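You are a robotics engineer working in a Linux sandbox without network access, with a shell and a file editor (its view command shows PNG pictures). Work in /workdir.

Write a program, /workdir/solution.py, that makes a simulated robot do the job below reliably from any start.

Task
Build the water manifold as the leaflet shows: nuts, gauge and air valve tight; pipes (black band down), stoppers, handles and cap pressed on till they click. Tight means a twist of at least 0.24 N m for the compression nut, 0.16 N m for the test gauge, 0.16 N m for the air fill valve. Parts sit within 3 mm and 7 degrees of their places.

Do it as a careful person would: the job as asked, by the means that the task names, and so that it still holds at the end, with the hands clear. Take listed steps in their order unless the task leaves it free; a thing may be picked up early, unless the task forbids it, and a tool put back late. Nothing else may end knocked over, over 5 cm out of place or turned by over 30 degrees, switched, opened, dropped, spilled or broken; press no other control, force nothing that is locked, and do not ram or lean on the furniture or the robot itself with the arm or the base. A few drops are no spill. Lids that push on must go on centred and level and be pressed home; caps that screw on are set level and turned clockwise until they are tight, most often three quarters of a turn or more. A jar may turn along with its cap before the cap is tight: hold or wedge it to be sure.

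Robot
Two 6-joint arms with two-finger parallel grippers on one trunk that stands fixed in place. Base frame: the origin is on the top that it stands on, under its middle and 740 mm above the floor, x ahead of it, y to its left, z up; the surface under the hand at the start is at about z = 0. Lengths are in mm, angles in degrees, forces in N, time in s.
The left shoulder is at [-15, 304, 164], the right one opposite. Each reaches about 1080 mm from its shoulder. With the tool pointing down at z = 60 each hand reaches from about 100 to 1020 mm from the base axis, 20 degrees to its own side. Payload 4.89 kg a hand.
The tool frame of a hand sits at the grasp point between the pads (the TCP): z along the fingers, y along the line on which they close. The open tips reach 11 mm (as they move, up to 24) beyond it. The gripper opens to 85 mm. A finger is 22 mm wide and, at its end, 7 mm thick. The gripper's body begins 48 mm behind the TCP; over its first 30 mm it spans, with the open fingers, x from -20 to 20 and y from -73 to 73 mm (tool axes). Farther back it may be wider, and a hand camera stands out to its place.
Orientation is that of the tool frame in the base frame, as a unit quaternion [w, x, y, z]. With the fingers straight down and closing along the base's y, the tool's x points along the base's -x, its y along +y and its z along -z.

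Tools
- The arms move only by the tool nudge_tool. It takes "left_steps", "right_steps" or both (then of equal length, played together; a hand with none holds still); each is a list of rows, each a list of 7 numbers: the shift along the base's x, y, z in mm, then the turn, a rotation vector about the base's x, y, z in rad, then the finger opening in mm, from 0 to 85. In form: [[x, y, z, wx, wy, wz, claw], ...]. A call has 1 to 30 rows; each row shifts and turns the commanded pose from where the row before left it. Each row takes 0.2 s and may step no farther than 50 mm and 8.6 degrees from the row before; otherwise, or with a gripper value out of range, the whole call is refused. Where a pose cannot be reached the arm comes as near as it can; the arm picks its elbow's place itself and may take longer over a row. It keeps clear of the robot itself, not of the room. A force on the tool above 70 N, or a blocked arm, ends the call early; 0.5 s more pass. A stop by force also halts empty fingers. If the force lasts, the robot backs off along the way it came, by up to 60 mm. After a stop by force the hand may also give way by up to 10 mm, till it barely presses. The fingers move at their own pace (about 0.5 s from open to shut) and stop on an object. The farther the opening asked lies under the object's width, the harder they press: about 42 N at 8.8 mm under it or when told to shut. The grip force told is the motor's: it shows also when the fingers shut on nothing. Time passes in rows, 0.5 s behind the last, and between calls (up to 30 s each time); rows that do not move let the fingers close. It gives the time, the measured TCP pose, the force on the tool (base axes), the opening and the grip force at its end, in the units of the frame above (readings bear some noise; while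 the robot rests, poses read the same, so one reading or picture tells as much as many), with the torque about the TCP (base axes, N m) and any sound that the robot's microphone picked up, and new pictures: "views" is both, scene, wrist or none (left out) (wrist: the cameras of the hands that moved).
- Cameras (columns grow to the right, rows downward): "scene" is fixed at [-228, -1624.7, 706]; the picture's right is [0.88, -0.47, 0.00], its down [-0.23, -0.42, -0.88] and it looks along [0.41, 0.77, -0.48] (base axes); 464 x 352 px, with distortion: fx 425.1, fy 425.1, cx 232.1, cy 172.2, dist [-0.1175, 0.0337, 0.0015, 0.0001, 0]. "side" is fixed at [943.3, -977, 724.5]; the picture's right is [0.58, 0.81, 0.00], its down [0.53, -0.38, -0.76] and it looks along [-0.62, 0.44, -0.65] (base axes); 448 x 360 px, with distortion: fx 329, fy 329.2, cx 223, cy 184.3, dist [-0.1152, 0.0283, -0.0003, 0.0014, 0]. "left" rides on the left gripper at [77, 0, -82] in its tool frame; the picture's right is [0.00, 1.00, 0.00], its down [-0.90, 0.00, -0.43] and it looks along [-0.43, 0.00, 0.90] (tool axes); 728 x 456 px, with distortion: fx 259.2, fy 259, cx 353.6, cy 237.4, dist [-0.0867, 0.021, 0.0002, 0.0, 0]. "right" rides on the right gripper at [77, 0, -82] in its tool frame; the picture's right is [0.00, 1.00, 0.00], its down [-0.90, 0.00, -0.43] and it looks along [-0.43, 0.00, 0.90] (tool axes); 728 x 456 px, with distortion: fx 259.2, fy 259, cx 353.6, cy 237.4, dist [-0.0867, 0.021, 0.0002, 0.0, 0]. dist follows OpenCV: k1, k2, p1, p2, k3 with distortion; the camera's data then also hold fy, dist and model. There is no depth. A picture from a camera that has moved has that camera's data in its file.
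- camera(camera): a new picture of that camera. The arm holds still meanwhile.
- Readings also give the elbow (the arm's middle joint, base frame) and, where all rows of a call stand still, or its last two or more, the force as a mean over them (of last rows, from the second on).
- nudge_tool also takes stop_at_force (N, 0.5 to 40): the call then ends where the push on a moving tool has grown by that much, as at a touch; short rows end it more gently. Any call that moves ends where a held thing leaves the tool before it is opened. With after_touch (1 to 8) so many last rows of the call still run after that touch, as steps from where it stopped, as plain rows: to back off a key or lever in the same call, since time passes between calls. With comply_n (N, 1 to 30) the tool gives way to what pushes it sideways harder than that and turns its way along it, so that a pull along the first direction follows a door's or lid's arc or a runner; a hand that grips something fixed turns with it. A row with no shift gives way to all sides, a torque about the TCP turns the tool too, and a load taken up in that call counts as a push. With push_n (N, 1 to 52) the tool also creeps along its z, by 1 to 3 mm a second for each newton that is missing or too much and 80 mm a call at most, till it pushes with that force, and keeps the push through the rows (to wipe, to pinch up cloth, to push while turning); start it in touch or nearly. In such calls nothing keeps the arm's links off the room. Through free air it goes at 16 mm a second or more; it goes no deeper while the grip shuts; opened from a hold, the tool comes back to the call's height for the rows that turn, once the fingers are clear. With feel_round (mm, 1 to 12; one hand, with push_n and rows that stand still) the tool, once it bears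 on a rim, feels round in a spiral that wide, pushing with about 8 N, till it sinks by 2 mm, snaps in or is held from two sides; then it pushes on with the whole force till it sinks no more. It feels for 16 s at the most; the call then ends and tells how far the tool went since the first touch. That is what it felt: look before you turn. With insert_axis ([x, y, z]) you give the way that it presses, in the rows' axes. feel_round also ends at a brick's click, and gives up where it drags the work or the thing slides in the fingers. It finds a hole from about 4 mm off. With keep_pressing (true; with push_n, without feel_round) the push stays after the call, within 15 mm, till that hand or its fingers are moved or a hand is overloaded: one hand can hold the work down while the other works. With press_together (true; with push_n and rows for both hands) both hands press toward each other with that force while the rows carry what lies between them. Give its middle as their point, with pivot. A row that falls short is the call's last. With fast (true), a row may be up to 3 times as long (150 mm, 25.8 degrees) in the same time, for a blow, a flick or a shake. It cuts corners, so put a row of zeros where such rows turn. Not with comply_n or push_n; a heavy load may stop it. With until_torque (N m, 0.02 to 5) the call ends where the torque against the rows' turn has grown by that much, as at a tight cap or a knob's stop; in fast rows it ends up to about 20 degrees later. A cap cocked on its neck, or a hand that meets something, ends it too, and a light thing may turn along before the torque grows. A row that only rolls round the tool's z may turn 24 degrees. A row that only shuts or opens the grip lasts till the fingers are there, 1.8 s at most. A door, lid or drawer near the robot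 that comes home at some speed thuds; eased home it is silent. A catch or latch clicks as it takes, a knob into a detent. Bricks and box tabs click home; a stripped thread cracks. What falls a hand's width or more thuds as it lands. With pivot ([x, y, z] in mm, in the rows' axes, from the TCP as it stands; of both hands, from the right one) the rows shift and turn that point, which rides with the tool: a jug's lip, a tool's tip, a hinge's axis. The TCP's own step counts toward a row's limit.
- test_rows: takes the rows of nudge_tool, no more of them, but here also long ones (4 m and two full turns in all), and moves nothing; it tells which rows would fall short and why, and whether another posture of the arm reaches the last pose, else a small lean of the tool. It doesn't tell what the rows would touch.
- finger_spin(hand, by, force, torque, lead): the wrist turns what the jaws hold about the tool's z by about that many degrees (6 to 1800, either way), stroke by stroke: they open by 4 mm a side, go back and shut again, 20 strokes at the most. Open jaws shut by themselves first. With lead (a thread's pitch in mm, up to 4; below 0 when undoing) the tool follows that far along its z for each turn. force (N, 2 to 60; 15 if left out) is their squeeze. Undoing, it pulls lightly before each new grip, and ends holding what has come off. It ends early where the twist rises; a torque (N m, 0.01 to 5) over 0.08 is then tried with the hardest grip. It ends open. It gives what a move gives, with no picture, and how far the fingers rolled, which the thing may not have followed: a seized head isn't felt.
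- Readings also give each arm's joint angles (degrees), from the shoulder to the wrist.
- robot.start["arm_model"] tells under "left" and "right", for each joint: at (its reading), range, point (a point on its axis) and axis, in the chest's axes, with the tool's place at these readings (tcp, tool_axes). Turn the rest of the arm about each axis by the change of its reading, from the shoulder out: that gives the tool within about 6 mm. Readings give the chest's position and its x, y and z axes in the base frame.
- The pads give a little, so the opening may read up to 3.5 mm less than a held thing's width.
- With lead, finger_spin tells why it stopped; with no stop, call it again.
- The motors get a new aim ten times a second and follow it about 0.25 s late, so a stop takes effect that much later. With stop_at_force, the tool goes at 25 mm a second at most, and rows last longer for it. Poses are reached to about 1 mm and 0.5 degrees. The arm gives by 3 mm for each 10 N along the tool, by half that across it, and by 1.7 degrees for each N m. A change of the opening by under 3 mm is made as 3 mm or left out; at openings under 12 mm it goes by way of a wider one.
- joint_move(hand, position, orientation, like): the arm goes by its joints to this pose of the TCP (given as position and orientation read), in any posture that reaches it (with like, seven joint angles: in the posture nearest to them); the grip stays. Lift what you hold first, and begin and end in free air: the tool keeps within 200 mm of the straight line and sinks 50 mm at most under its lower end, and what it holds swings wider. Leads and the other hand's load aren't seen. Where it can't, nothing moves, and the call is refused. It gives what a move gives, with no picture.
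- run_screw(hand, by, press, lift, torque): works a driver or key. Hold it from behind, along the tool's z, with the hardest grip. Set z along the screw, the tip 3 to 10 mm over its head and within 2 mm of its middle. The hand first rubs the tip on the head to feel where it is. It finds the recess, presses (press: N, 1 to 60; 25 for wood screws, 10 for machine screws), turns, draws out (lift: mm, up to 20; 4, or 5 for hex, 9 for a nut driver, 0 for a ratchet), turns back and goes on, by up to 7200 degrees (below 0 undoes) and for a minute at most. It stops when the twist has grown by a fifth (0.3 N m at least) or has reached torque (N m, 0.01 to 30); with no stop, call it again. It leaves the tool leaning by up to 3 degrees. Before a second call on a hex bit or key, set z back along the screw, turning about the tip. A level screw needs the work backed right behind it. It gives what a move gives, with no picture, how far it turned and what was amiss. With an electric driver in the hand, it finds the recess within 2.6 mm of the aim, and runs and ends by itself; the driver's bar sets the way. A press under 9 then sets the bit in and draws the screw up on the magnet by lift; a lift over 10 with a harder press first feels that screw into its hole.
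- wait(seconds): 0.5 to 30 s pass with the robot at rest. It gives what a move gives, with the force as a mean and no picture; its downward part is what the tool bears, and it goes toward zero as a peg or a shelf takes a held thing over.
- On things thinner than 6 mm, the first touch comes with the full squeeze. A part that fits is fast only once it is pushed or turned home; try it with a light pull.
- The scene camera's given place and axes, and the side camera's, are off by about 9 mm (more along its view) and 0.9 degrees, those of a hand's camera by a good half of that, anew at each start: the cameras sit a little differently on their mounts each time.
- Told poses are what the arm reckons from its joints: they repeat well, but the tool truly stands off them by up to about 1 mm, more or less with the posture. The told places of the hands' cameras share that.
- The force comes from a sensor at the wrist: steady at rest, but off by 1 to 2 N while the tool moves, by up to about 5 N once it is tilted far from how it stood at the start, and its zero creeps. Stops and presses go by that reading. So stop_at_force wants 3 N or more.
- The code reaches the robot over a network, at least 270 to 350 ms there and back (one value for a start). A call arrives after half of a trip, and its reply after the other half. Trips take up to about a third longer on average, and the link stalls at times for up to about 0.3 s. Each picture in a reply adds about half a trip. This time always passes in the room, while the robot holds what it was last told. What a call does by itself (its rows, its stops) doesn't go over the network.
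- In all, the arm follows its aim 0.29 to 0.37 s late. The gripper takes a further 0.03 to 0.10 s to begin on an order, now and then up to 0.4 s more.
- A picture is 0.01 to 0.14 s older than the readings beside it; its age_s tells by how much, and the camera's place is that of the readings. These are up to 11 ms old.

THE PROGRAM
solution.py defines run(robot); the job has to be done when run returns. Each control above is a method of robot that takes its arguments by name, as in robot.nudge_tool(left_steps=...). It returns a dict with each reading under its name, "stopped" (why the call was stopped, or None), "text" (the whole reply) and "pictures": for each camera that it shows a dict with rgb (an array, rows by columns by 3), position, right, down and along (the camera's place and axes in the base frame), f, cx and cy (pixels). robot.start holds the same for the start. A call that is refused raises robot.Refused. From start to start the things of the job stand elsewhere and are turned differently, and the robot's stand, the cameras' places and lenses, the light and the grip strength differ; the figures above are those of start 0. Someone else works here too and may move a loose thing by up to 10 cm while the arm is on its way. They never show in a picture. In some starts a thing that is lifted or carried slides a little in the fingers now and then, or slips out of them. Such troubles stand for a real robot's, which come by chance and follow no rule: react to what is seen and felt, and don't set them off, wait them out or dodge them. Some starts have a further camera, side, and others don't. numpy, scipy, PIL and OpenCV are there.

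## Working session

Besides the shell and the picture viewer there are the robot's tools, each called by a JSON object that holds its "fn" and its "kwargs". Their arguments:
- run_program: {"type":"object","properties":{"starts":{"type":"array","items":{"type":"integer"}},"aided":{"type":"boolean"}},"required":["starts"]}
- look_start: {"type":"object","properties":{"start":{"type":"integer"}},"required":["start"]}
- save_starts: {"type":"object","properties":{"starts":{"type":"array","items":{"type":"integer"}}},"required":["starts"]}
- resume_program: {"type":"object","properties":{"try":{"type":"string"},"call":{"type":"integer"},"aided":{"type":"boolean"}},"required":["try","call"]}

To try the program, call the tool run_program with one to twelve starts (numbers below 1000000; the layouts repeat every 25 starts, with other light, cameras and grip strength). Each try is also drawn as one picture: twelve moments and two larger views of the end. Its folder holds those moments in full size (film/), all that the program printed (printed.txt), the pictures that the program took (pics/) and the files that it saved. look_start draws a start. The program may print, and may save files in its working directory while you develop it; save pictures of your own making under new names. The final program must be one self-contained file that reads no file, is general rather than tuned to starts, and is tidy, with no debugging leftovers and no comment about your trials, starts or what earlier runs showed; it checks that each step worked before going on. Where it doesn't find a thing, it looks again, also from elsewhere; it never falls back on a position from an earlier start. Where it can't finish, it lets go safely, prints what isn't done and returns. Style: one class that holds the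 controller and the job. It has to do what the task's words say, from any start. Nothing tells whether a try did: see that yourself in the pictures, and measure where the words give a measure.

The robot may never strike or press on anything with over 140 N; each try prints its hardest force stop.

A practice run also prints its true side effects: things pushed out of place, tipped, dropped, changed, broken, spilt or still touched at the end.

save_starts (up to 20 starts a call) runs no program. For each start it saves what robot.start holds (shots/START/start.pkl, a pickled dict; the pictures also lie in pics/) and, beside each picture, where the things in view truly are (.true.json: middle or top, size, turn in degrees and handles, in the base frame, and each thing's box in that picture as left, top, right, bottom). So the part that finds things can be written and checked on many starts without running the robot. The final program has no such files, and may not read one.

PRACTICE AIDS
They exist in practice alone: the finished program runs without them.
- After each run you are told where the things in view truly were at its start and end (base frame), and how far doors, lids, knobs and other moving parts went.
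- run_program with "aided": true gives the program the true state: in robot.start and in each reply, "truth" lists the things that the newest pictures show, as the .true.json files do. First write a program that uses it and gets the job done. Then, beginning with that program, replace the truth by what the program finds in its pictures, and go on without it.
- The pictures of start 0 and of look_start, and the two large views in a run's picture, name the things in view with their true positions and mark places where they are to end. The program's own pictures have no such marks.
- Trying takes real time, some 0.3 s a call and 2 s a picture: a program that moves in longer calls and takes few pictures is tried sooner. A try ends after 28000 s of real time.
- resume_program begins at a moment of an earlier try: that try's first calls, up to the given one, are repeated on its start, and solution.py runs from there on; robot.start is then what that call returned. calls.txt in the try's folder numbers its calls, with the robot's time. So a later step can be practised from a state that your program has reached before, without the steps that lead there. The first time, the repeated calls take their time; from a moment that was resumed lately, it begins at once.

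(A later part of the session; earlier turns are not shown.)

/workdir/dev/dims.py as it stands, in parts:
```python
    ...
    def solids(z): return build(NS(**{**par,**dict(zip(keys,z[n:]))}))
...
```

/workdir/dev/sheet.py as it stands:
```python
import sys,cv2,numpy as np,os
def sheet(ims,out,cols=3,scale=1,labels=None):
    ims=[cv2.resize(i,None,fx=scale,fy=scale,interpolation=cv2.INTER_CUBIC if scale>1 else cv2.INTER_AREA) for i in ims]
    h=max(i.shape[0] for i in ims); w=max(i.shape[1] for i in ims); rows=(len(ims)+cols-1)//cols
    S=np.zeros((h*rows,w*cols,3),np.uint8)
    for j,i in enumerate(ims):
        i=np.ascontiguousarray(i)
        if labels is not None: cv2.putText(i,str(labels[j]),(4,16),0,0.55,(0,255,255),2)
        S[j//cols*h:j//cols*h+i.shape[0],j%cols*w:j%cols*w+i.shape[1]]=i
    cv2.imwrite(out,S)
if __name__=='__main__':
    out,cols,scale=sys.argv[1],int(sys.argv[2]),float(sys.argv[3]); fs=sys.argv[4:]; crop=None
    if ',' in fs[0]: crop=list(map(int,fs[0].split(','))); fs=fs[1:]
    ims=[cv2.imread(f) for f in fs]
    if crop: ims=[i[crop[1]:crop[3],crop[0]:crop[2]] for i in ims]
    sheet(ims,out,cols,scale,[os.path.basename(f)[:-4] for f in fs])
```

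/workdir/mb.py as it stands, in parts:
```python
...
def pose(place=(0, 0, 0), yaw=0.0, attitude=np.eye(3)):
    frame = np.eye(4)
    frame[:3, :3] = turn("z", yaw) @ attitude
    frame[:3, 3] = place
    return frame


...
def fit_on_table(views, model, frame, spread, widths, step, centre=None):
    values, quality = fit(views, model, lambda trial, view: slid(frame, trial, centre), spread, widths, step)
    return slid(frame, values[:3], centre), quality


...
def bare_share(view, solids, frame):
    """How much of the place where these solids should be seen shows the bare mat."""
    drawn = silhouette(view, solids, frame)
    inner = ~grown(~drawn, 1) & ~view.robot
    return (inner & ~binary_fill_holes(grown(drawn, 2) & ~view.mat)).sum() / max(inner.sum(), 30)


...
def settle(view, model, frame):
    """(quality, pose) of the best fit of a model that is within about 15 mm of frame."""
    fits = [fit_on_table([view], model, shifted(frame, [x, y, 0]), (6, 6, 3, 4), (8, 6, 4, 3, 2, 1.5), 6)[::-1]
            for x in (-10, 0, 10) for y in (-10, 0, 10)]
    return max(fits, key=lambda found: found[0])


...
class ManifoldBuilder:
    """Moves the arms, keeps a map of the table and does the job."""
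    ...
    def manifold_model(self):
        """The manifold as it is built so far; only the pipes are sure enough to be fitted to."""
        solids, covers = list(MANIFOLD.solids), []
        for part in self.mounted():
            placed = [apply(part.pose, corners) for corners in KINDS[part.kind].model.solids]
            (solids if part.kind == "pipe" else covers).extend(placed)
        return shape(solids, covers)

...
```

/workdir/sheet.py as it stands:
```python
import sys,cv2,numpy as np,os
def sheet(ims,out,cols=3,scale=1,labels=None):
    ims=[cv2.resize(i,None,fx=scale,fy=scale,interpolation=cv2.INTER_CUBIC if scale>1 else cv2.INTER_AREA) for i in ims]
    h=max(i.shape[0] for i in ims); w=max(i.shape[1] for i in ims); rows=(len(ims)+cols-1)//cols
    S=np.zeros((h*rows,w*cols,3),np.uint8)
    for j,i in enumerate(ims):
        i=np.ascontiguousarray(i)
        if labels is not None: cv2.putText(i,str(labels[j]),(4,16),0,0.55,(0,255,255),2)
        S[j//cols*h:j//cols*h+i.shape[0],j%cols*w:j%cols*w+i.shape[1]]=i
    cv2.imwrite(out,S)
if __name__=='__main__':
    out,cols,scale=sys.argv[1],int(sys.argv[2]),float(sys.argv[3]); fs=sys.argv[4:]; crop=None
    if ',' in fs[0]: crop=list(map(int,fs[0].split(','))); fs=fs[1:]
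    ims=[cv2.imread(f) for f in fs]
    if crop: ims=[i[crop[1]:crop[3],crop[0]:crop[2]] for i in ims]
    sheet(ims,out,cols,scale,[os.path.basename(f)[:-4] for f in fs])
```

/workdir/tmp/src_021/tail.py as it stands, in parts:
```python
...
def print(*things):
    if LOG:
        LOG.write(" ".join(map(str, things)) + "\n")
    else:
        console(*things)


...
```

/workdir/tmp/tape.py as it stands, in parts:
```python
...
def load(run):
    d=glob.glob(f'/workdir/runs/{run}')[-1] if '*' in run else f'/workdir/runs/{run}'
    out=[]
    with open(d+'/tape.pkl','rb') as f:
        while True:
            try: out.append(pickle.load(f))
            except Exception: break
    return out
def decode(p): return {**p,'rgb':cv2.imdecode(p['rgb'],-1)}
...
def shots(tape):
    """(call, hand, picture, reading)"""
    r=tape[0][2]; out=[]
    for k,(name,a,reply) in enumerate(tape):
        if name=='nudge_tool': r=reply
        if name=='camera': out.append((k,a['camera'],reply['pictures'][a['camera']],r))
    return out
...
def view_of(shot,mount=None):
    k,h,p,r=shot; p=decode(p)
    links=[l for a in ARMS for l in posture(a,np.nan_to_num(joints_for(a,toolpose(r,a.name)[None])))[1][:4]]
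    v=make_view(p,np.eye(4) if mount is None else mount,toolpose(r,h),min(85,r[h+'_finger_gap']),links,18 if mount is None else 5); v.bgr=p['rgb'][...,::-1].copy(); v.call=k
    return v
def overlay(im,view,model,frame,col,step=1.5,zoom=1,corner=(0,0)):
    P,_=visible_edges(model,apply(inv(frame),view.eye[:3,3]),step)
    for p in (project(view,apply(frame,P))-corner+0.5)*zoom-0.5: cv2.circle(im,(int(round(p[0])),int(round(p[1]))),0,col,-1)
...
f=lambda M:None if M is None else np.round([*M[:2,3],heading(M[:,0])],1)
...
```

```bash
cd /workdir; ls runs/021_start349/pics | grep png | tr '\n' ' ' | cut -c1-2200; cat tmp/tape.py | head -60
```

```text
000_left.png 000_right.png 000_scene.png 000_side.png 006_right.png 009_right.png 012_right.png 015_right.png 018_right.png 022_right.png 025_right.png 028_right.png 031_right.png 039_right.png 049_right.png 057_right.png 065_right.png 077_right.png 084_right.png 092_right.png 101_right.png 110_right.png 118_right.png 126_right.png 134_right.png 142_right.png 150_right.png 158_right.png 168_right.png 276_right.png 282_right.png 290_right.png 323_right.png 330_right.png 337_right.png 370_right.png 380_right.png 388_right.png 395_right.png 407_right.png 414_right.png 421_right.png 432_right.png 438_right.png 445_right.png 456_right.png 463_right.png 472_right.png 483_right.png 490_right.png 498_right.png 509_right.png 515_right.png 523_right.png 534_right.png 541_right.png 547_right.png 555_right.png 557_right.png 559_right.png 561_right.png 563_right.png 565_right.png 567_right.png 569_right.png 571_right.png 575_right.png 577_right.png 579_right.png 581_right.png 583_right.png 586_right.png 588_right.png 590_right.png 592_right.png 594_right.png 596_right.png 598_right.png 600_right.png 603_right.png 605_right.png 607_right.png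 609_right.png 611_right.png 613_right.png 615_right.png 617_right.png 619_right.png 621_right.png 623_right.png 625_right.png 627_right.png 629_right.png 632_right.png 634_right.png 636_right.png 638_right.png 640_right.png 642_right.png 644_right.png 646_right.png 648_right.png 650_right.png 652_right.png 654_right.png 656_right.png 658_right.png 661_right.png 664_right.png 666_right.png 668_right.png 670_right.png 672_right.png 674_right.png 676_right.png 678_right.png 681_right.png 683_right.png 685_right.png 688_right.png 690_right.png 693_right.png 696_right.png 698_right.png 700_right.png 702_right.png 704_right.png 706_right.png 708_right.png 710_right.png 712_right.png 714_right.png 716_right.png 718_right.png 720_right.png 723_right.png 725_right.png 727_right.png 730_right.png 732_right.png 734_right.png 736_right.png 738_right.png 740_right.png 743_right.png 745_right.png 747_right.png 749_right.png 751_right.png 753_right.png 755_right.png 757_right.png 759_right.png 761_right.png 764_right.png 767_right.png 769_right.png 771_
import sys,pickle,time,glob; sys.path[:0]=['/workdir']
import numpy as np,cv2
from mb import *
from sheet import sheet
def load(run):
    d=glob.glob(f'/workdir/runs/{run}')[-1] if '*' in run else f'/workdir/runs/{run}'
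    out=[]
    with open(d+'/tape.pkl','rb') as f:
        while True:
            try: out.append(pickle.load(f))
            except Exception: break
    return out
def decode(p): return {**p,'rgb':cv2.imdecode(p['rgb'],-1)}
def toolpose(r,h): o=r[h+'_orientation']; return pose(r[h+'_position'],0,Rotation.from_quat([*o[1:],o[0]]).as_matrix())
def shots(tape):
    """(call, hand, picture, reading)"""
    r=tape[0][2]; out=[]
    for k,(name,a,reply) in enumerate(tape):
        if name=='nudge_tool': r=reply
        if name=='camera': out.append((k,a['camera'],reply['pictures'][a['camera']],r))
    return out
ARMS=[arm_geometry(pickle.load(open('/workdir/shots/0/start.pkl','rb')),n) for n in ('right','left')]
def view_of(shot,mount=None):
    k,h,p,r=shot; p=decode(p)
    links=[l for a in ARMS for l in posture(a,np.nan_to_num(joints_for(a,toolpose(r,a.name)[None])))[1][:4]]
    v=make_view(p,np.eye(4) if mount is None else mount,toolpose(r,h),min(85,r[h+'_finger_gap']),links,18 if mount is None else 5); v.bgr=p['rgb'][...,::-1].copy(); v.call=k
    return v
def overlay(im,view,model,frame,col,step=1.5,zoom=1,corner=(0,0)):
    P,_=visible_edges(model,apply(inv(frame),view.eye[:3,3]),step)
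    for p in (project(view,apply(frame,P))-corner+0.5)*zoom-0.5: cv2.circle(im,(int(round(p[0])),int(round(p[1]))),0,col,-1)
def text(im,s,u,col=(255,255,255),sc=0.4): cv2.putText(im,s,(int(u[0]),int(u[1])),0,sc,col,1,cv2.LINE_AA)
def state(run,name='end.pkl'): return Record(**pickle.load(open(f'/workdir/runs/{run}/{name}','rb')))
f=lambda M:None if M is None else np.round([*M[:2,3],heading(M[:,0])],1)
class Replay:
    replay=True
    class Refused(Exception): pass
    def __init__(s,run): s.tape=load(run); s.k=0; s.start=s.out(s.tape[0][2])
    def out(s,r): r=dict(r); r['pictures']={k:decode(p) for k,p in r['pictures'].items()}; return r
    def next(s,name,a):
        s.k+=1
        if s.k>=len(s.tape): raise SystemExit('tape ends')
        n,b,r=s.tape[s.k]
        if n!=name: raise SystemExit(f'diverged at {s.k}')
        return s.out(r)
    def nudge_tool(s,**a): return s.next('nudge_tool',a)
    def camera(s,**a): return s.next('camera',a)
import json,os
def pic_views(run,mount=None):
    d=f'/workdir/runs/{run}/pics/'; out=[]
    cam=None
    for fn in sorted(glob.glob(d+'*_right.json')):
        p=json.load(open(fn)); p['rgb']=cv2.imread(fn[:-4]+'png')[...,::-1].copy()
        a,_,b=np.linalg.svd(np.array([p[k] for k in('right','down','along')]).T); told=pose(p['position'],0,a@b)
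        if cam is None:
            s=np.sin(np.radians(25.46)); c=np.cos(np.radians(25.46))
            cam=pose([77,0,-82],0,np.array([[0,1,0],[-c,0,-s],[-s,0,c]]).T); continue
        v=make_view(p,np.eye(4) if mount is None else mount,told@inv(cam),85,18 if mount is None else 5); v.bgr=p['rgb'][...,::-1].copy(); v.call=int(os.path.basename(fn)[:3]); out.append(v)
    return out
```

```bash
cd /workdir/tmp; cat > v349.py <<'E'
from tape import *
t=load('021_start349'); S={s[0]:s for s in shots(t)}
print([k for k in S if 460<k<520])
ims=[decode(S[k][2])['rgb'][...,::-1] for k in (476,483,489,496,502,510)]
cv2.imwrite('v349.png',np.vstack([np.hstack(ims[i:i+2]) for i in (0,2,4)]))
for k in range(484,495):
    print(k,t[k][0],{a:b for a,b in t[k][1].items() if 'steps' not in a}); print('   ',t[k][2].get('text','')[:900].replace('\n',' | '))
E
python v349.py
```

```text
[466, 476, 483, 489, 496, 498, 500, 502, 504, 506, 508, 510, 512, 515, 517, 519]
484 nudge_tool {}
    clock: 1267.2 | left_position: [-224.2, 700.4, 400.4] | left_orientation: [0.0, 0.976, -0.217, 0.002] | left_contact_force: [0.6, 1.7, 0.3] | left_torque: [-0.24, 0.08, -0.01] | left_finger_gap: 85.3 | left_gripper_force: 0.1 | left_joint angles: [-155.0, -14.9, 0.0, 94.9, 79.8, 90.0, -0.1] | left_elbow: [162.1, 380.0, 574.8] | right_position: [309.1, 159.1, 96.4] | right_orientation: [-0.383, -0.001, 0.924, -0.002] | right_contact_force: [1.0, -1.6, -1.4] | right_torque: [0.17, 0.22, -0.17] | right_finger_gap: 27.2 | right_gripper_force: 52.8 | right_joint angles: [43.3, 39.2, 0.0, 75.9, 78.9, 61.2, 33.5] | right_elbow: [250.9, -231.0, 493.0] | right joints allow a turn about the tool's z of: [140.0, -200.0] | chest position: [0.0, 0.1, 164.0] | chest axes: [[1.0, 0.0, 0.0], [0.0, 1.0, 0.0], [0.0, 0.0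, 1.0]]
485 nudge_tool {'stop_at_force': 4}
    clock: 1269.3 | left_position: [-224.2, 700.4, 400.4] | left_orientation: [0.0, 0.976, -0.217, 0.002] | left_contact_force: [1.2, 1.7, -0.1] | left_torque: [-0.25, 0.16, -0.02] | left_finger_gap: 85.3 | left_gripper_force: 0.0 | left_joint angles: [-155.0, -14.9, 0.0, 94.9, 79.8, 90.0, -0.1] | left_elbow: [162.1, 380.0, 574.8] | right_position: [309.8, 159.3, 88.0] | right_orientation: [-0.383, -0.001, 0.924, -0.002] | right_contact_force: [1.6, -1.5, -2.0] | right_torque: [0.16, 0.19, -0.16] | right_finger_gap: 27.2 | right_gripper_force: 52.9 | right_joint angles: [43.3, 39.7, 0.0, 76.4, 79.9, 61.3, 33.5] | right_elbow: [253.1, -229.2, 491.2] | right joints allow a turn about the tool's z of: [140.0, -200.0] | chest position: [0.0, 0.1, 164.0] | chest axes: [[1.0, 0.0, 0.0], [0.0, 1.0, 0.0], [0.0, 0.0, 1.0]] | stopped in row 7 (right hand): the force on the tool changed by as much as was asked; the commanded pose now lies on
486 nudge_tool {'push_n': 8, 'insert_axis': [0, 0, -1], 'feel_round': 3}
    clock: 1284.8 | left_position: [-224.2, 700.3, 400.4] | left_orientation: [0.0, 0.976, -0.217, 0.002] | left_contact_force: [1.5, 1.9, 0.0] | left_mean force: [1.16, 1.88, 0.18] | left_torque: [-0.26, 0.19, -0.02] | left_finger_gap: 85.3 | left_gripper_force: 0.0 | left_joint angles: [-155.0, -14.9, 0.0, 94.9, 79.8, 90.0, -0.1] | left_elbow: [162.1, 380.0, 574.8] | right_position: [309.2, 151.0, 82.9] | right_orientation: [-0.391, -0.014, 0.92, -0.004] | right_contact_force: [-0.5, 9.6, 12.3] | right_mean force: [0.39, -1.66, 5.01] | right_torque: [0.2, 0.45, -0.24] | right_finger_gap: 26.9 | right_gripper_force: 52.7 | right_joint angles: [42.8, 40.0, 0.0, 76.9, 79.1, 61.6, 31.2] | right_elbow: [255.0, -228.9, 490.1] | right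 joints allow a turn about the tool's z of: [140.0, -200.0] | the right tool went since the first touch: [-0.9, -8.4, -0.6] | chest position: [0.0, 0.1, 164.0] | chest axes: [[1.0, 0.0, 0.0001], [0.0, 1.0, 0.0
487 nudge_tool {}
    clock: 1286.7 | left_position: [-224.2, 700.4, 400.4] | left_orientation: [0.0, 0.976, -0.217, 0.002] | left_contact_force: [1.1, 1.9, 0.4] | left_torque: [-0.27, 0.14, -0.02] | left_finger_gap: 85.3 | left_gripper_force: 0.0 | left_joint angles: [-155.0, -14.9, 0.0, 94.9, 79.8, 90.0, -0.1] | left_elbow: [162.1, 380.0, 574.8] | right_position: [308.6, 156.2, 125.7] | right_orientation: [-0.382, -0.008, 0.924, -0.005] | right_contact_force: [1.1, -1.4, -1.5] | right_torque: [0.16, 0.32, -0.17] | right_finger_gap: 33.7 | right_gripper_force: 0.1 | right_joint angles: [43.3, 37.4, 0.0, 74.3, 75.3, 61.8, 32.9] | right_elbow: [243.0, -237.9, 502.2] | right joints allow a turn about the tool's z of: [140.0, -200.0] | chest position: [0.0, 0.1, 164.0] | chest axes: [[1.0, 0.0, 0.0], [0.0, 1.0, 0.0], [0.0, 0.0, 1.0]]
488 nudge_tool {}
    clock: 1291.6 | left_position: [-224.2, 700.4, 400.4] | left_orientation: [0.0, 0.976, -0.217, 0.002] | left_contact_force: [1.1, 2.2, 0.2] | left_torque: [-0.31, 0.14, -0.02] | left_finger_gap: 85.3 | left_gripper_force: 0.0 | left_joint angles: [-155.0, -14.9, 0.0, 94.9, 79.8, 90.0, -0.1] | left_elbow: [162.1, 380.0, 574.8] | right_position: [294.7, 193.3, 160.5] | right_orientation: [-0.123, -0.693, 0.7, -0.123] | right_contact_force: [-0.1, -1.2, -0.8] | right_torque: [0.12, 0.0, -0.02] | right_finger_gap: 33.7 | right_gripper_force: 0.0 | right_joint angles: [60.8, 35.4, 0.0, 68.2, 85.9, 99.5, -27.2] | right_elbow: [174.1, -202.0, 509.9] | right joints allow a turn about the tool's z of: [200.0, -140.0] | chest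 position: [0.0, 0.1, 164.0] | chest axes: [[1.0, 0.0, 0.0], [0.0, 1.0, 0.0], [0.0, 0.0, 1.0]]
489 camera {'camera': 'right'}
    taken
490 nudge_tool {}
    clock: 1293.8 | left_position: [-224.2, 700.4, 400.4] | left_orientation: [0.0, 0.976, -0.217, 0.002] | left_contact_force: [1.2, 1.7, 0.2] | left_torque: [-0.25, 0.14, -0.03] | left_finger_gap: 85.3 | left_gripper_force: 0.0 | left_joint angles: [-155.0, -14.9, 0.0, 94.9, 79.8, 90.0, -0.1] | left_elbow: [162.1, 380.0, 574.8] | right_position: [294.5, 190.1, 141.2] | right_orientation: [-0.123, -0.693, 0.7, -0.123] | right_contact_force: [0.1, -0.8, -0.6] | right_torque: [0.07, 0.02, -0.01] | right_finger_gap: 33.7 | right_gripper_force: 0.2 | right_joint angles: [60.7, 35.6, 0.0, 70.7, 88.7, 99.5, -27.3] | right_elbow: [175.0, -200.9, 509.0] | right joints allow a turn about the tool's z of: [200.0, -140.0] | chest position: [0.0, 0.1, 164.0] | chest axes: [[1.0, 0.0, 0.0], [0.0, 1.0, 0.0], [0.0, 0.0, 1.0]]
491 nudge_tool {'stop_at_force': 8}
    clock: 1297.3 | left_position: [-224.2, 700.4, 400.4] | left_orientation: [0.0, 0.976, -0.217, 0.002] | left_contact_force: [1.2, 2.1, 0.4] | left_torque: [-0.3, 0.15, -0.03] | left_finger_gap: 85.3 | left_gripper_force: 0.1 | left_joint angles: [-155.0, -14.9, 0.0, 94.9, 79.8, 90.0, -0.1] | left_elbow: [162.1, 380.0, 574.8] | right_position: [294.8, 169.3, 84.9] | right_orientation: [-0.122, -0.693, 0.7, -0.122] | right_contact_force: [-0.1, -0.7, -0.7] | right_torque: [0.07, 0.02, -0.01] | right_finger_gap: 33.7 | right_gripper_force: 0.0 | right_joint angles: [59.8, 35.8, 0.0, 79.3, 97.6, 99.8, -28.1] | right_elbow: [179.1, -201.0, 509.1] | right joints allow a turn about the tool's z of: [200.0, -140.0] | chest position: [0.0, 0.1, 164.0] | chest axes: [[1.0, 0.0, 0.0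], [0.0, 1.0, 0.0], [0.0, 0.0, 1.0]]
492 nudge_tool {}
    clock: 1300.8 | left_position: [-224.2, 700.4, 400.4] | left_orientation: [0.0, 0.976, -0.217, 0.002] | left_contact_force: [1.1, 1.9, 0.1] | left_torque: [-0.27, 0.14, -0.03] | left_finger_gap: 85.3 | left_gripper_force: 0.0 | left_joint angles: [-155.0, -14.9, 0.0, 94.9, 79.8, 90.0, -0.1] | left_elbow: [162.1, 380.0, 574.8] | right_position: [285.1, 160.9, 84.6] | right_orientation: [0.006, 0.985, -0.005, 0.173] | right_contact_force: [-7.6, -8.4, 0.6] | right_torque: [-0.14, 0.09, -0.3] | right_finger_gap: 34.7 | right_gripper_force: 4.3 | right_joint angles: [63.4, 25.7, 0.0, 103.7, 137.9, 108.0, -117.4] | right_elbow: [135.9, -252.2, 546.9] | right joints allow a turn about the tool's z of: [290.0, -50.0] | chest position: [0.0, 0.1, 164.0] | chest axes: [[1.0, 0.0, 0.0], [0.0, 1.0, 0.0], [0.0, 0.0, 1.0]]
493 nudge_tool {'pivot': [9.48611955182679, 1.7592569985094713, -15.600000000000023], 'until_torque': 0.24}
    clock: 1302.6 | left_position: [-224.2, 700.4, 400.4] | left_orientation: [0.0, 0.976, -0.217, 0.002] | left_contact_force: [0.9, 2.2, 0.3] | left_torque: [-0.31, 0.12, -0.03] | left_finger_gap: 85.3 | left_gripper_force: 0.0 | left_joint angles: [-155.0, -14.9, 0.0, 94.9, 79.8, 90.0, -0.1] | left_elbow: [162.1, 380.0, 574.8] | right_position: [287.3, 165.0, 85.2] | right_orientation: [0.016, 0.981, -0.085, 0.172] | right_contact_force: [-0.5, 0.7, -1.0] | right_torque: [0.09, 0.03, 0.05] | right_finger_gap: 18.0 | right_gripper_force: 0.6 | right_joint angles: [63.7, 27.0, 0.0, 100.7, 133.4, 109.1, -107.3] | right_elbow: [138.9, -244.0, 543.0] | right joints allow a turn about the tool's z of: [280.0, -60.0] | chest position: [0.0, 0.1, 164.0] | chest axes: [[1.0, 0.0, 0.0], [0.0, 1.0, 0.0], [0.0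, 0.0, 1.0]] | stopped in row 3 (right hand): the held thing left the tool; the commanded pose is now the measured one
494 nudge_tool {}
    clock: 1306.7 | left_position: [-224.2, 700.4, 400.4] | left_orientation: [0.0, 0.976, -0.217, 0.002] | left_contact_force: [1.2, 1.9, 0.2] | left_torque: [-0.27, 0.15, -0.02] | left_finger_gap: 85.3 | left_gripper_force: 0.1 | left_joint angles: [-155.0, -14.9, 0.0, 94.9, 79.8, 90.0, -0.1] | left_elbow: [162.1, 380.0, 574.8] | right_position: [294.4, 196.4, 160.1] | right_orientation: [0.121, 0.697, -0.696, 0.123] | right_contact_force: [0.0, -1.1, -1.5] | right_torque: [0.08, 0.01, -0.01] | right_finger_gap: 33.3 | right_gripper_force: 0.0 | right_joint angles: [61.0, 35.7, 0.0, 67.8, 86.0, 99.6, -27.7] | right_elbow: [173.9, -200.2, 509.2] | right joints allow a turn about the tool's z of: [200.0, -140.0] | chest position: [0.0, 0.1, 164.0] | chest axes: [[1.0, 0.0, 0.0], [0.0, 1.0, 0.0], [0.0, 0.0, 1.0]]
```

View /workdir/tmp/v349.png

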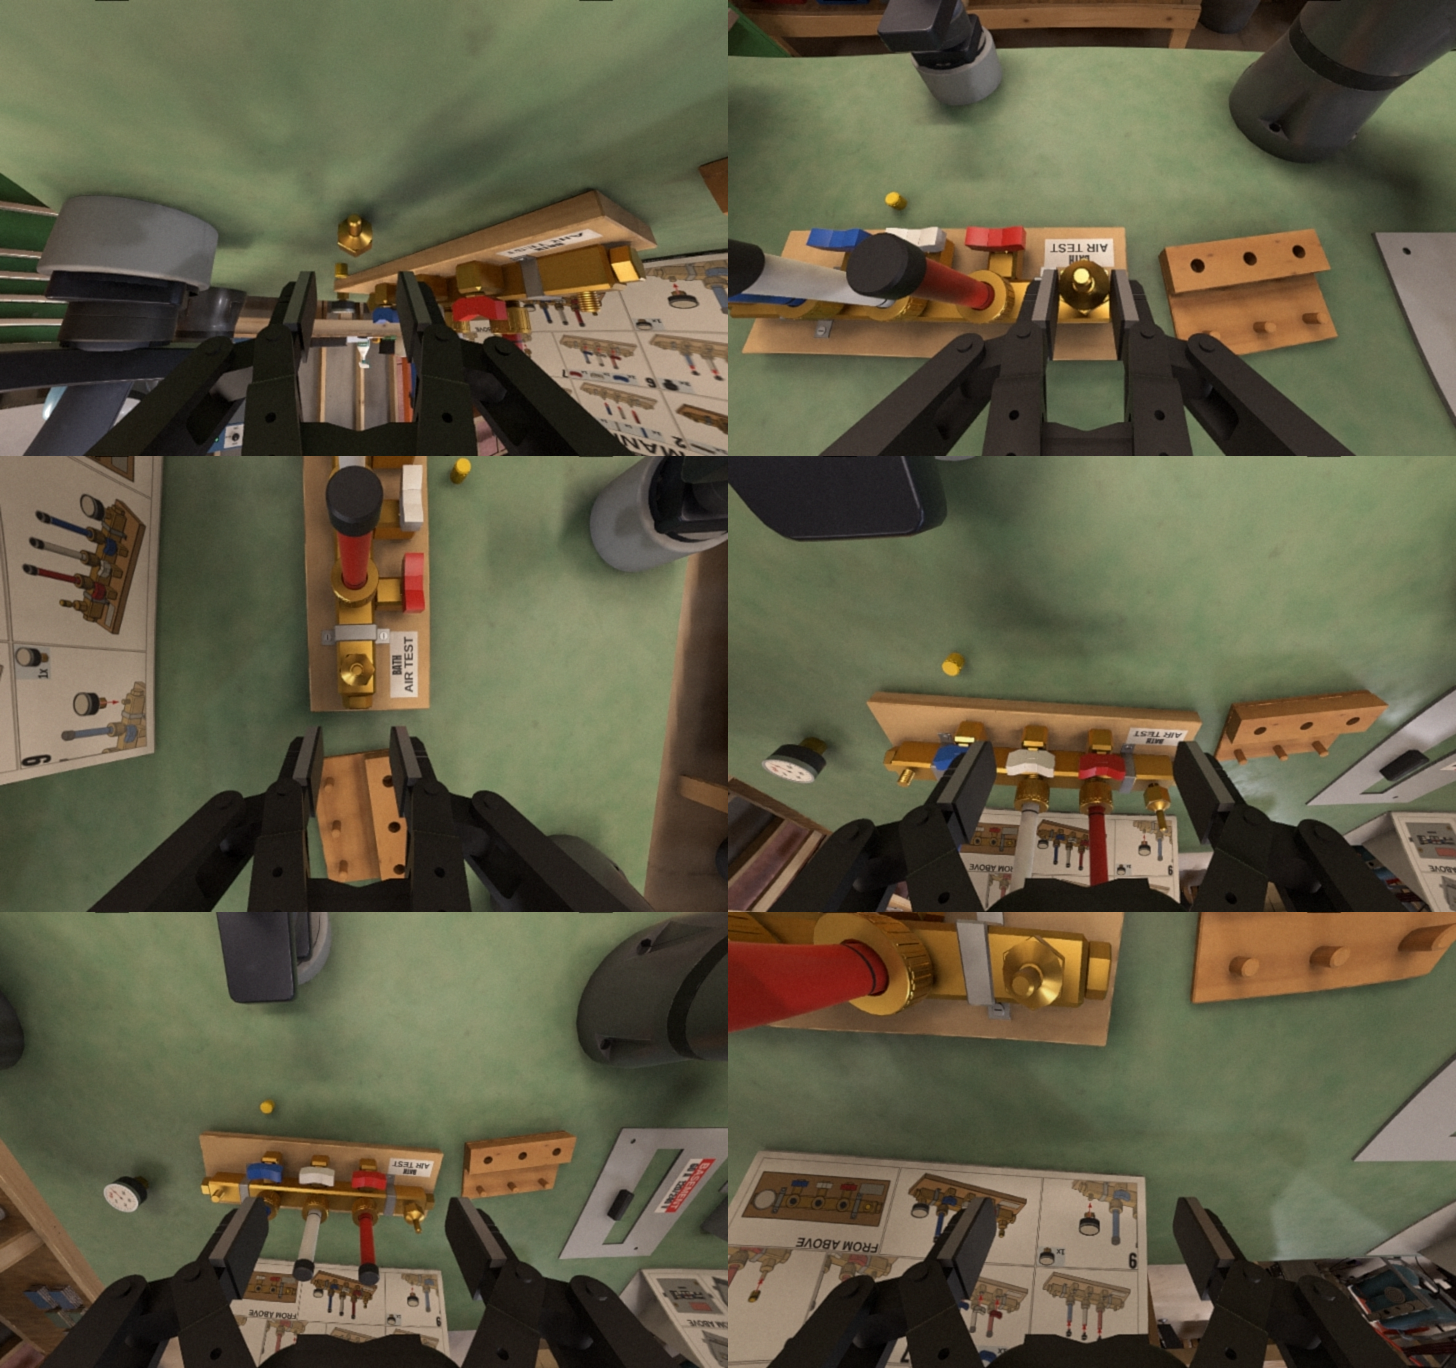

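```bash
cd /workdir; sed -n 398,476p src/p2.py; sed -n 708,730p src/p2.py; grep -n "^def " src/p1.py | cut -c1-150
```

```text
    # ------------------------------------------------------------ looking

    def picture(self):
        arm = self.arm
        picture = self.robot.camera(camera=arm.name)["pictures"][arm.name]
        links = self.links(arm)[:4] + self.links(arm.other)[:4]
        view = make_view(picture, arm.mount, self.measured(arm), min(float(self.sensed("finger_gap")), 85),
                         links, 5 if arm.calibrated else 18)
        if arm.load:
            load = arm.load
            view.robot |= grown(silhouette(view, KINDS[load.part.kind].model.solids, view.tool @ load.hold), 8)
        return view

    def look_at(self, target, distance, yaw=None, tilt=0, farther=()):
        """A picture of a place from the best free pose, or None where there is none."""
        arm, tools, costs = self.arm, [], []
        yaws = np.arange(-180, 180, 30)
        for reach, lean in product((distance, *farther), (0, 10, 20, 35, -15, -30)):
            eye_to_tool = np.array([-77, 0, 82]) - reach * np.array([-0.14, 0, 0.99])
            tools.extend(spun(pose(target + down(lean) @ eye_to_tool, 0, down(lean)), target, yaws + (yaw or 0)))
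            costs.extend((abs(yaws) * (yaw is not None) + abs(lean - tilt) + (reach - distance) / 5) / 10)
        joints = joints_for(arm, np.array(tools))
        costs = costs + self.effort(arm, joints)
        for k in np.argsort(costs)[:np.isfinite(costs).sum()]:
            sight = np.linspace(apply(tools[k], [77, 0, -82]), target, 12)[None]
            hidden = min(capsule_distance(sight, 0, *link)[0] for link in posture(arm, joints[k:k + 1])[1][:2]) < 20
            if not hidden and self.clearance(arm, tools[k], 85, arm.load) > ROOMY:
                if self.travel(tools[k], None if arm.load else 85):
                    return self.picture()
        return None

    def effort(self, arm, joints):
        """A cost for the way from where the arm is to each posture."""
        return np.nan_to_num(abs(joints - joints_for(arm, arm.command)).max(-1) / 120, nan=np.inf)

    def chart(self, view):
        """Enters the bare mat that a picture shows; what is neither that nor known is kept clear of."""
        bare, seen = from_above(view, view.mat)
        self.bare |= bare
        self.seen |= seen
        self.outline_unknown()

    def outline_unknown(self):
        known = self.obstacles() + [post(pose(), 80, 0, 9)]
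        known += [post(pose(arm.base * [1, 1, 0]), 110, 0, 9) for arm in self.arms]
        unknown = ~self.bare
        unknown[unknown] = block_distance(TABLE[unknown][:, None], np.zeros(1), known) >= FAR
        unknown = binary_opening(unknown, np.ones((7, 7)))
        self.unknown = CELL * (distance_transform_edt(~unknown) - distance_transform_edt(unknown))

    def manifold_model(self):
        """The manifold as it is built so far; only the pipes are sure enough to be fitted to."""
        solids, covers = list(MANIFOLD.solids), []
        for part in self.mounted():
            placed = [apply(part.pose, corners) for corners in KINDS[part.kind].model.solids]
            (solids if part.kind == "pipe" else covers).extend(placed)
        return shape(solids, covers)

    def rack_model(self):
        pipes = [apply(inv(self.rack) @ part.pose, corners) for part in self.racked()
                 for corners in KINDS["pipe"].model.solids]
        return shape(RACK.solids + pipes)

    def racked(self):
        return [part for part in self.loose if part.racked]

    def track(self, view, model, frame):
        """The pose of a board that was last at frame, or None if the picture doesn't tell."""
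        found, quality = fit_on_table([view], model, frame, (4, 4, 2, 2), (6, 4, 3, 2, 1.5), 4)
        if quality > 0.42 and bare_share(view, model.solids[:1], found) < 0.05:
            return found
        quality, found = settle(view, model, frame)
        if quality > 0.5 and bare_share(view, model.solids[:1], found) < 0.05:
            return found
        quality, found = find_board([view], model)
        return found if quality > 0.55 else None

    def overview(self):
        self.search(self.all_found, 1)
        for part in self.loose:
            part.sure = part.racked or (part.kind != "pipe" and rest_of(part.pose) == rests(part.kind)[0])

    def see_manifold(self):
        """Measures the manifold from where the hand is; False if it had to go and look for it."""
        model, view = self.manifold_model(), self.picture()
        found = self.track(view, model, self.manifold)
        steep = view.eye[2, 2] < -0.65
        if found is not None and (steep or apart(found, self.manifold)[0] < 3):
            self.manifold = found if steep else self.manifold
            return True
        view = self.look_at(apply(self.manifold, [0, 0, 80]), 280)
        found = view and self.track(view, model, self.manifold)
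        if found is None:
            self.overview()
        else:
            self.manifold = found
        return False

    # ------------------------------------------------------------ planning

    def rated(self, arm, tools, paths, gap, ignore=(), need=SNUG):
27:def turn(axis, degrees):
31:def pose(place=(0, 0, 0), yaw=0.0, attitude=np.eye(3)):
38:def twist(values):
43:def apply(frame, points):
47:def shifted(frames, by):
53:def backed(frames, distance):
58:def spun(frame, centre, angles):
63:def down(tilt):
68:def heading(vector):
74:def circle(radius, corners=32, phase=0.0):
79:def layers(*sections):
84:def cylinder(radius, foot, top, at=(0, 0)):
88:def box(x0, x1, y0, y1, z0, z1, chamfer=0.0):
95:def shape(solids, covers=()):
114:def block(frame, x0, x1, y0, y1, z0, z1, rounding=0.0):
122:def post(frame, radius, foot, top, at=(0, 0)):
132:def manifold_solids():
146:def manifold_blocks(frame):
156:def handle_solids():
211:def rests(kind):
216:def resting(kind, rest, x, y, yaw):
226:def rest_of(frame):
230:def upended(kind, frame):
234:def make_part(kind, tone, frame, score=1.3, racked=False):
243:def revise(part, found):
251:def doubt(part):
255:def middle(part):
259:def corners_of(kind, frame):
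263:def part_blocks(kind, frame):
273:def tip(gap):
278:def finger_boxes(gap):
302:def hand_spheres(gap):
315:def load_spheres(kind, hold):
329:def make_view(picture, mount, tool, gap, links, slack):
358:def mask_robot(view, slack):
366:def grown(mask, pixels):
371:def project(view, points):
375:def through_lens(view, local):
388:def on_level(view, pixel, height):
395:def sample(view, layer, pixels, margin=2):
403:def rays_round(corners):
415:def silhouette(view, solids, frame, corner=(0, 0), size=None):
424:def visible_edges(model, eye, step):
445:def nearest_edges(view, pixels, normals, width):
461:def fit(views, model, place, spread, widths, step, start=None):
501:def slid(frame, values, centre=None):
507:def fit_on_table(views, model, frame, spread, widths, step, centre=None):
512:def tone_names(tones):
520:def tone_of(tones):
524:def recognise(view, blob, unknown, corner):
575:def find_parts(view, unknown, around):
600:def patches(view, mask):
608:def colour_clues(view, kind, tones, hidden, boards):
624:def coloured_places(view, clues, kind):
630:def buried(points, boards):
638:def board_heights(view, boards):
644:def covering_poses(views, clues, kind, place, boards, chance):
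685:def locate(views, clues, kind, place, boards, chance):
724:def upside_down(views, part):
752:def cells_of(points):
757:def from_above(view, layer, height=0.0):
765:def best_matches(layer, rectangles, yaws, count):
783:def bare_share(view, solids, frame):
790:def find_board(views, model, taken=False):
809:def settle(view, model, frame):
816:def find_easel(bare, seen, behind):
828:def arm_geometry(start, name):
842:def dot(a, b):
846:def joints_for(arm, tools):
864:def posture(arm, joints):
893:def beads(links):
903:def capsule_distance(centres, radii, a, b, radius):
913:def block_distance(centres, radii, blocks):
```

```bash
cd /workdir; sed -n 420,512p src/p1.py; sed -n 780,816p src/p1.py; sed -n 128,156p src/p1.py; cat tmp/ms.py
```

```text
            cv2.fillPoly(mask, [pixels.round().astype(np.int32)], 255, cv2.LINE_8, 4)
    return mask > 0


def visible_edges(model, eye, step):
    """Points on the outlines and sharp edges that are seen from eye, with their directions."""
    sight = eye - model.start
    left, right = np.sum(model.left * sight, 1) > 0, np.sum(model.right * sight, 1) > 0
    shown = (left ^ right) | (model.sharp & left)
    along = (model.end - model.start)[shown]
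    lengths = norm(along, axis=1)
    reach = np.cumsum(lengths)
    stations = np.arange(step / 2, reach[-1], step)
    edge = np.searchsorted(reach, stations)
    directions = along[edge] / lengths[edge, None]
    points = model.end[shown][edge] - directions * (reach[edge] - stations)[:, None]
    seen = np.ones(len(points), bool)
    for planes in model.planes:
        rate = (eye - points) @ planes[:, :3].T
        rate[abs(rate) < 1e-9] = 1e-9
        cut = -(points @ planes[:, :3].T + planes[:, 3] + 0.05) / rate
        seen &= np.where(rate < 0, cut, 0).max(1).clip(0) >= np.where(rate > 0, cut, 1).min(1)
    return points[seen], directions[seen]


def nearest_edges(view, pixels, normals, width):
    """How far along each normal the picture has an edge, and how clear that edge is."""
    offsets = np.arange(-width - 1, width + 1.01, 0.5)
    profile = 0
    for side in (-1, 0, 1):
        spots = pixels[:, None] + normals[:, None] * offsets[:, None] + side * normals[:, None, ::-1] * [1, -1]
        profile += cv2.remap(view.image, spots.astype(np.float32), None, cv2.INTER_LINEAR) / 3
    slope = norm(profile[:, 2:] - profile[:, :-2], axis=2)
    before, here, after, offsets = slope[:, :-2], slope[:, 1:-1], slope[:, 2:], offsets[2:-2]
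    merit = ((here >= after) & (here > before)) * np.sqrt(here) * np.exp(-(offsets / width) ** 2)
    best = np.arange(len(pixels)), merit.argmax(1)
    before, here, after, found = before[best], here[best], after[best], merit[best] > 0
    between = 0.25 * (before - after) / np.minimum(before - 2 * here + after, -1e-6)
    return offsets[best[1]] + between * found, np.clip((here - 0.04) / 0.16, 0, 1) * found


def fit(views, model, place, spread, widths, step, start=None):
    """Fits the values from which place(values, view) makes the model's pose.

    The values are expected within spread of zero. Returns them with the share of the model's
    edges that the pictures confirm."""
    values = np.zeros(len(spread)) if start is None else start
    stiffness, quality = 1 / np.square(spread), 0.0
    for width in widths:
        matches, weights = [], []
        for view in views:
            frame = place(values, view)
            points, directions = visible_edges(model, apply(inv(frame), view.eye[:3, 3]), step)
            pixels = project(view, apply(frame, points))
            seen = sample(view, view.mat, pixels, 6)[1]
            if seen.sum() < 5:
                continue
            points, pixels = points[seen], pixels[seen]
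            normals = (project(view, apply(frame, points + 0.1 * directions[seen])) - pixels)[:, ::-1] * [1, -1]
            normals /= norm(normals, axis=1, keepdims=True) + 1e-9
            offsets, clearness = nearest_edges(view, pixels, normals, width)
            matches.append((view, points, normals, pixels + normals * offsets[:, None]))
            weights.append(clearness)
        if not matches:
            return values, 0.0

        def misses(trial):
            return np.concatenate([np.sum((project(view, apply(place(trial, view), points)) - found) * normals, 1)
                                   for view, points, normals, found in matches])

        weights, miss, change = np.concatenate(weights), misses(values), np.zeros(len(values))
        slopes = np.array([misses(values + unit / 100) - miss for unit in np.eye(len(values))]).T * 100
        for _ in range(5):
            trust = weights / (1 + ((miss + slopes @ change) / (0.3 * width)) ** 2)
            change = -np.linalg.solve(slopes.T @ (slopes * trust[:, None]) + np.diag(stiffness),
                                      slopes.T @ (trust * miss) + stiffness * values)
        values = values + change
        quality = np.mean(weights * (abs(miss + slopes @ change) < 0.8))
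    return values, quality


def slid(frame, values, centre=None):
    """A pose shifted by x and y, turned by an angle about centre, and perhaps raised."""
    centre = frame[:3, 3] if centre is None else centre
    return shifted(spun(frame, centre, values[2:3])[0], [values[0], values[1], sum(values[3:])])


def fit_on_table(views, model, frame, spread, widths, step, centre=None):
    values, quality = fit(views, model, lambda trial, view: slid(frame, trial, centre), spread, widths, step)
    return slid(frame, values[:3], centre), quality


def tone_names(tones):
    return matches


def bare_share(view, solids, frame):
    """How much of the place where these solids should be seen shows the bare mat."""
    drawn = silhouette(view, solids, frame)
    inner = ~grown(~drawn, 1) & ~view.robot
    return (inner & ~binary_fill_holes(grown(drawn, 2) & ~view.mat)).sum() / max(inner.sum(), 30)


def find_board(views, model, taken=False):
    """(quality, pose) of the best fit of a model on a wooden board, off the part of the map that is taken."""
    (x0, y0, _), (x1, y1, _) = model.solids[0].min(0), model.solids[0].max(0)
    votes = 0
    for view in views:
        wood = from_above(view, ~view.mat & (view.tone[..., 1] < 0.08), 15)[0]
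        votes = votes + 1.0 * wood - from_above(view, view.mat, 15)[0]
    pattern = [(x0 - 20, x1 + 20, y0 - 20, y1 + 20, -1.5), (x0, x1, y0, y1, 2.5)]
    fits = [(0.0, None)]
    for score, frame in best_matches(np.where(taken, 0, np.sign(votes)), pattern, range(0, 180, 5), 4):
        shown = [sample(view, view.mat, project(view, apply(frame, model.skins[0])))[1].mean() for view in views]
        guesses = spun(frame, apply(frame, [(x0 + x1) / 2, (y0 + y1) / 2, 0]), (0, 180))
        for k in np.argsort(shown)[-3:]:
            for guess in guesses if score > 0.45 and shown[k] > 0.7 else ():
                found, quality = fit_on_table([views[k]], model, guess, (8, 8, 4, 4), (8, 6, 4, 3, 2, 1.5), 5)
                fits.append((quality - 2 * bare_share(views[k], model.solids[:1], found), found))
    return max(fits, key=lambda found: found[0])


def settle(view, model, frame):
    """(quality, pose) of the best fit of a model that is within about 15 mm of frame."""
    fits = [fit_on_table([view], model, shifted(frame, [x, y, 0]), (6, 6, 3, 4), (8, 6, 4, 3, 2, 1.5), 6)[::-1]
            for x in (-10, 0, 10) for y in (-10, 0, 10)]
    return max(fits, key=lambda found: found[0])


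def find_easel(bare, seen, behind):
BOARD_BOX = (-170, 170, -57.5, 57.5, 0, 18.2)
OUTLETS = {"red": -65, "white": 0, "blue": 65}


def manifold_solids():
    solids = [box(*BOARD_BOX), box(-152, 152, -3.5, 28.5, 18.2, 51, 3),
              cylinder(6.35, 51, 63, (AIR_X, BAR_Y)), cylinder(6.35, 51, 62, (GAUGE_X, BAR_Y))]
    for x in OUTLETS.values():
        at = (x, BAR_Y)
        solids += [cylinder(11.5, 51, 68, at), box(x - 12, x + 12, -43.4, -3.5, 18.2, 45.2, 2.8),
                   np.vstack([cylinder(5.25, 68, 82, at), cylinder(3.7, 82, 84, at)]),
                   np.vstack([box(x - 4.75, x + 4.75, -34.85, -30.15, 45.2, 56.7),
                              box(x - 4.75, x + 4.75, -33.65, -31.35, 56.7, 58.2)])]
    for x in (-100, 100):
        solids += [box(x - 6, x + 6, -5, 30, 18.2, 52.7), box(x - 6, x + 6, -19.3, 44.3, 18.2, 20)]
    return solids


def manifold_blocks(frame):
    blocks = [block(frame, -170, 170, -57.5, 57.5, 0, 20), block(frame, -153, 153, -4, 29, 0, 52),
              block(frame, -166, 166, 1, 24, 0, 46),
              post(frame, 6.5, 0, 63, (AIR_X, BAR_Y)), post(frame, 6.5, 0, 63, (GAUGE_X, BAR_Y))]
    for x in OUTLETS.values():
        blocks += [post(frame, 11.5, 0, 68, (x, BAR_Y)), post(frame, 5.5, 0, 84, (x, BAR_Y)),
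                   block(frame, x - 12, x + 12, -44, 0, 0, 46), block(frame, x - 5, x + 5, -35, -30, 0, 58)]
    return blocks


def handle_solids():
from st import *
import copy
C=Counter(); ims=[]
orig=mb.fit_on_table; Q=[]
def spy(views,model,frame,spread,*a):
    r=orig(views,model,frame,spread,*a)
    if spread==(3,3,6): Q.append((round(r[1],2),round(bare_share(views[0],model.solids,r[0]),2)))
    return r
mb.fit_on_table=spy; QS={}
for d in sorted(glob.glob(f'/workdir/runs/{sys.argv[1]}_*')):
    run=os.path.basename(d); S={s[0]:s for s in shots(load(run))}; L=open(d+'/log.txt').read().split('\n'); seen=set()
    for i,l in enumerate(L):
        m=re.match(r'> measure\((\w+) (\w+) (\w+) \[\s*([-\d.]+)\s+([-\d.]+)\s*\] dir (-?\d+)',l)
        if not m or 'STRAY' in l: continue
        tone,kind,rest,x,y,dr=m.groups(); x,y,dr=float(x),float(y),float(dr)
        c=int(re.match(r'\s+#(\d+)',L[i+1]).group(1)); old=[k for k in L[i:i+8] if k.startswith('< measure')][0].split()[3]
        key=(kind,round(x/5),round(y/5),old,'EX' in l)
        if key in seen: continue
        seen.add(key)
        b=builder_at(run,c); s=S[c]; arm=[a for a in b.arms if a.name==s[1]][0]
        if not arm.calibrated: arm=[a for a in builder_at(run,c+200).arms if a.name==s[1]][0]
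        v=view_of(s,arm.mount); b.picture=lambda:v
        near=[p for p in b.loose if norm(middle(p)[:2]-[x,y])<15]
        if near and near[0].racked and kind=='pipe': part=near[0]
        else:
            for p in near: b.forget(p)
            part=make_part(kind,tone,resting(kind,rest,x,y,dr+90*(rest=='lying'))); part.sure=True; part.examined=' EX' in l; b.loose.append(part)
        before=part.pose.copy(); Q.clear(); ok=b.measure(part)
        C[(old,ok,bool(Q))]+=1
        if Q: QS.setdefault(kind+' '+tone,[]).append(Q[0])
        if not ok or old=='False' or not part.sure:
            print(run[-3:],c,l[10:75],'old',old,'new',ok,part.sure,Q,np.round(apart(before,part.pose),1),flush=True)
            if not ok or not part.sure:
                x0,y0=np.clip(project(v,np.array([x,y,10.])).astype(int)-100,0,[528,256]); im=v.bgr.copy(); overlay(im,v,KINDS[kind].model,before,(255,255,0)); im=im[y0:y0+200,x0:x0+200].copy(); text(im,f'{run[-3:]} {c}',(2,12)); ims.append(im)
print(C)
for k,q in QS.items(): q=np.array(q); print(k,len(q),'q',np.percentile(q[:,0],[0,10,50]).round(2),'bare',np.percentile(q[:,1],[50,90,100]).round(2))
if ims: ims+=[ims[0]*0]*(-len(ims)%6); cv2.imwrite('a.png',np.vstack([np.hstack(ims[i:i+6]) for i in range(0,len(ims),6)]))
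```

```bash
cd /workdir/tmp; cat > v349b.py <<'E'
from tape import *
run='021_start349'
t=load(run); S={s[0]:s for s in shots(t)}
st=pickle.load(open(f'/workdir/runs/{run}/state_464.pkl','rb'))
b=ManifoldBuilder.__new__(ManifoldBuilder); vars(b).update(st)
print(f(b.manifold))
model=b.manifold_model(); mount=b.arms[0].mount if b.arms[0].name=='right' else b.arms[1].mount
ims=[]
for k,guess in ((483,b.manifold),(489,pose([283.4,29.3,0],-89.6)),(496,pose([283.0,32.6,0],-89.6)),(502,pose([283.0,32.6,0],-89.6))):
    v=view_of(S[k],mount)
    found,q=fit_on_table([v],model,guess,(4,4,2,2),(6,4,3,2,1.5),4)
    q2,f2=settle(v,model,guess)
    print(k,f(found),round(q,2),round(bare_share(v,model.solids[:1],found),3),'settle',f(f2),round(q2,2), 'eye',v.eye[2,2].round(2))
    im=cv2.resize(v.bgr,None,fx=2,fy=2,interpolation=cv2.INTER_CUBIC); overlay(im,v,model,found,(255,0,255),zoom=2); overlay(im,v,model,f2,(255,255,0),zoom=2); ims.append(im)
cv2.imwrite('v349.png',np.hstack([ims[1][:600,500:1000],ims[0][300:900,0:1000]]))
E
OMP_NUM_THREADS=1 python v349b.py
```

```text
[283.9  30.  -89.7]
483 [283.4  29.3 -89.6] 0.63 0.0 settle [283.4  29.3 -89.6] 0.64 eye -0.95
489 [283.   32.5 -89.6] 0.41 0.033 settle [283.1  20.9 -89.5] 0.72 eye -0.99
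496 [281.8  34.1 -89.3] 0.18 0.21 settle [299.1  23.  -95.6] 0.59 eye -0.75
502 [284.4  33.5 -88.9] 0.18 0.156 settle [299.   23.  -95.5] 0.72 eye -0.9
```

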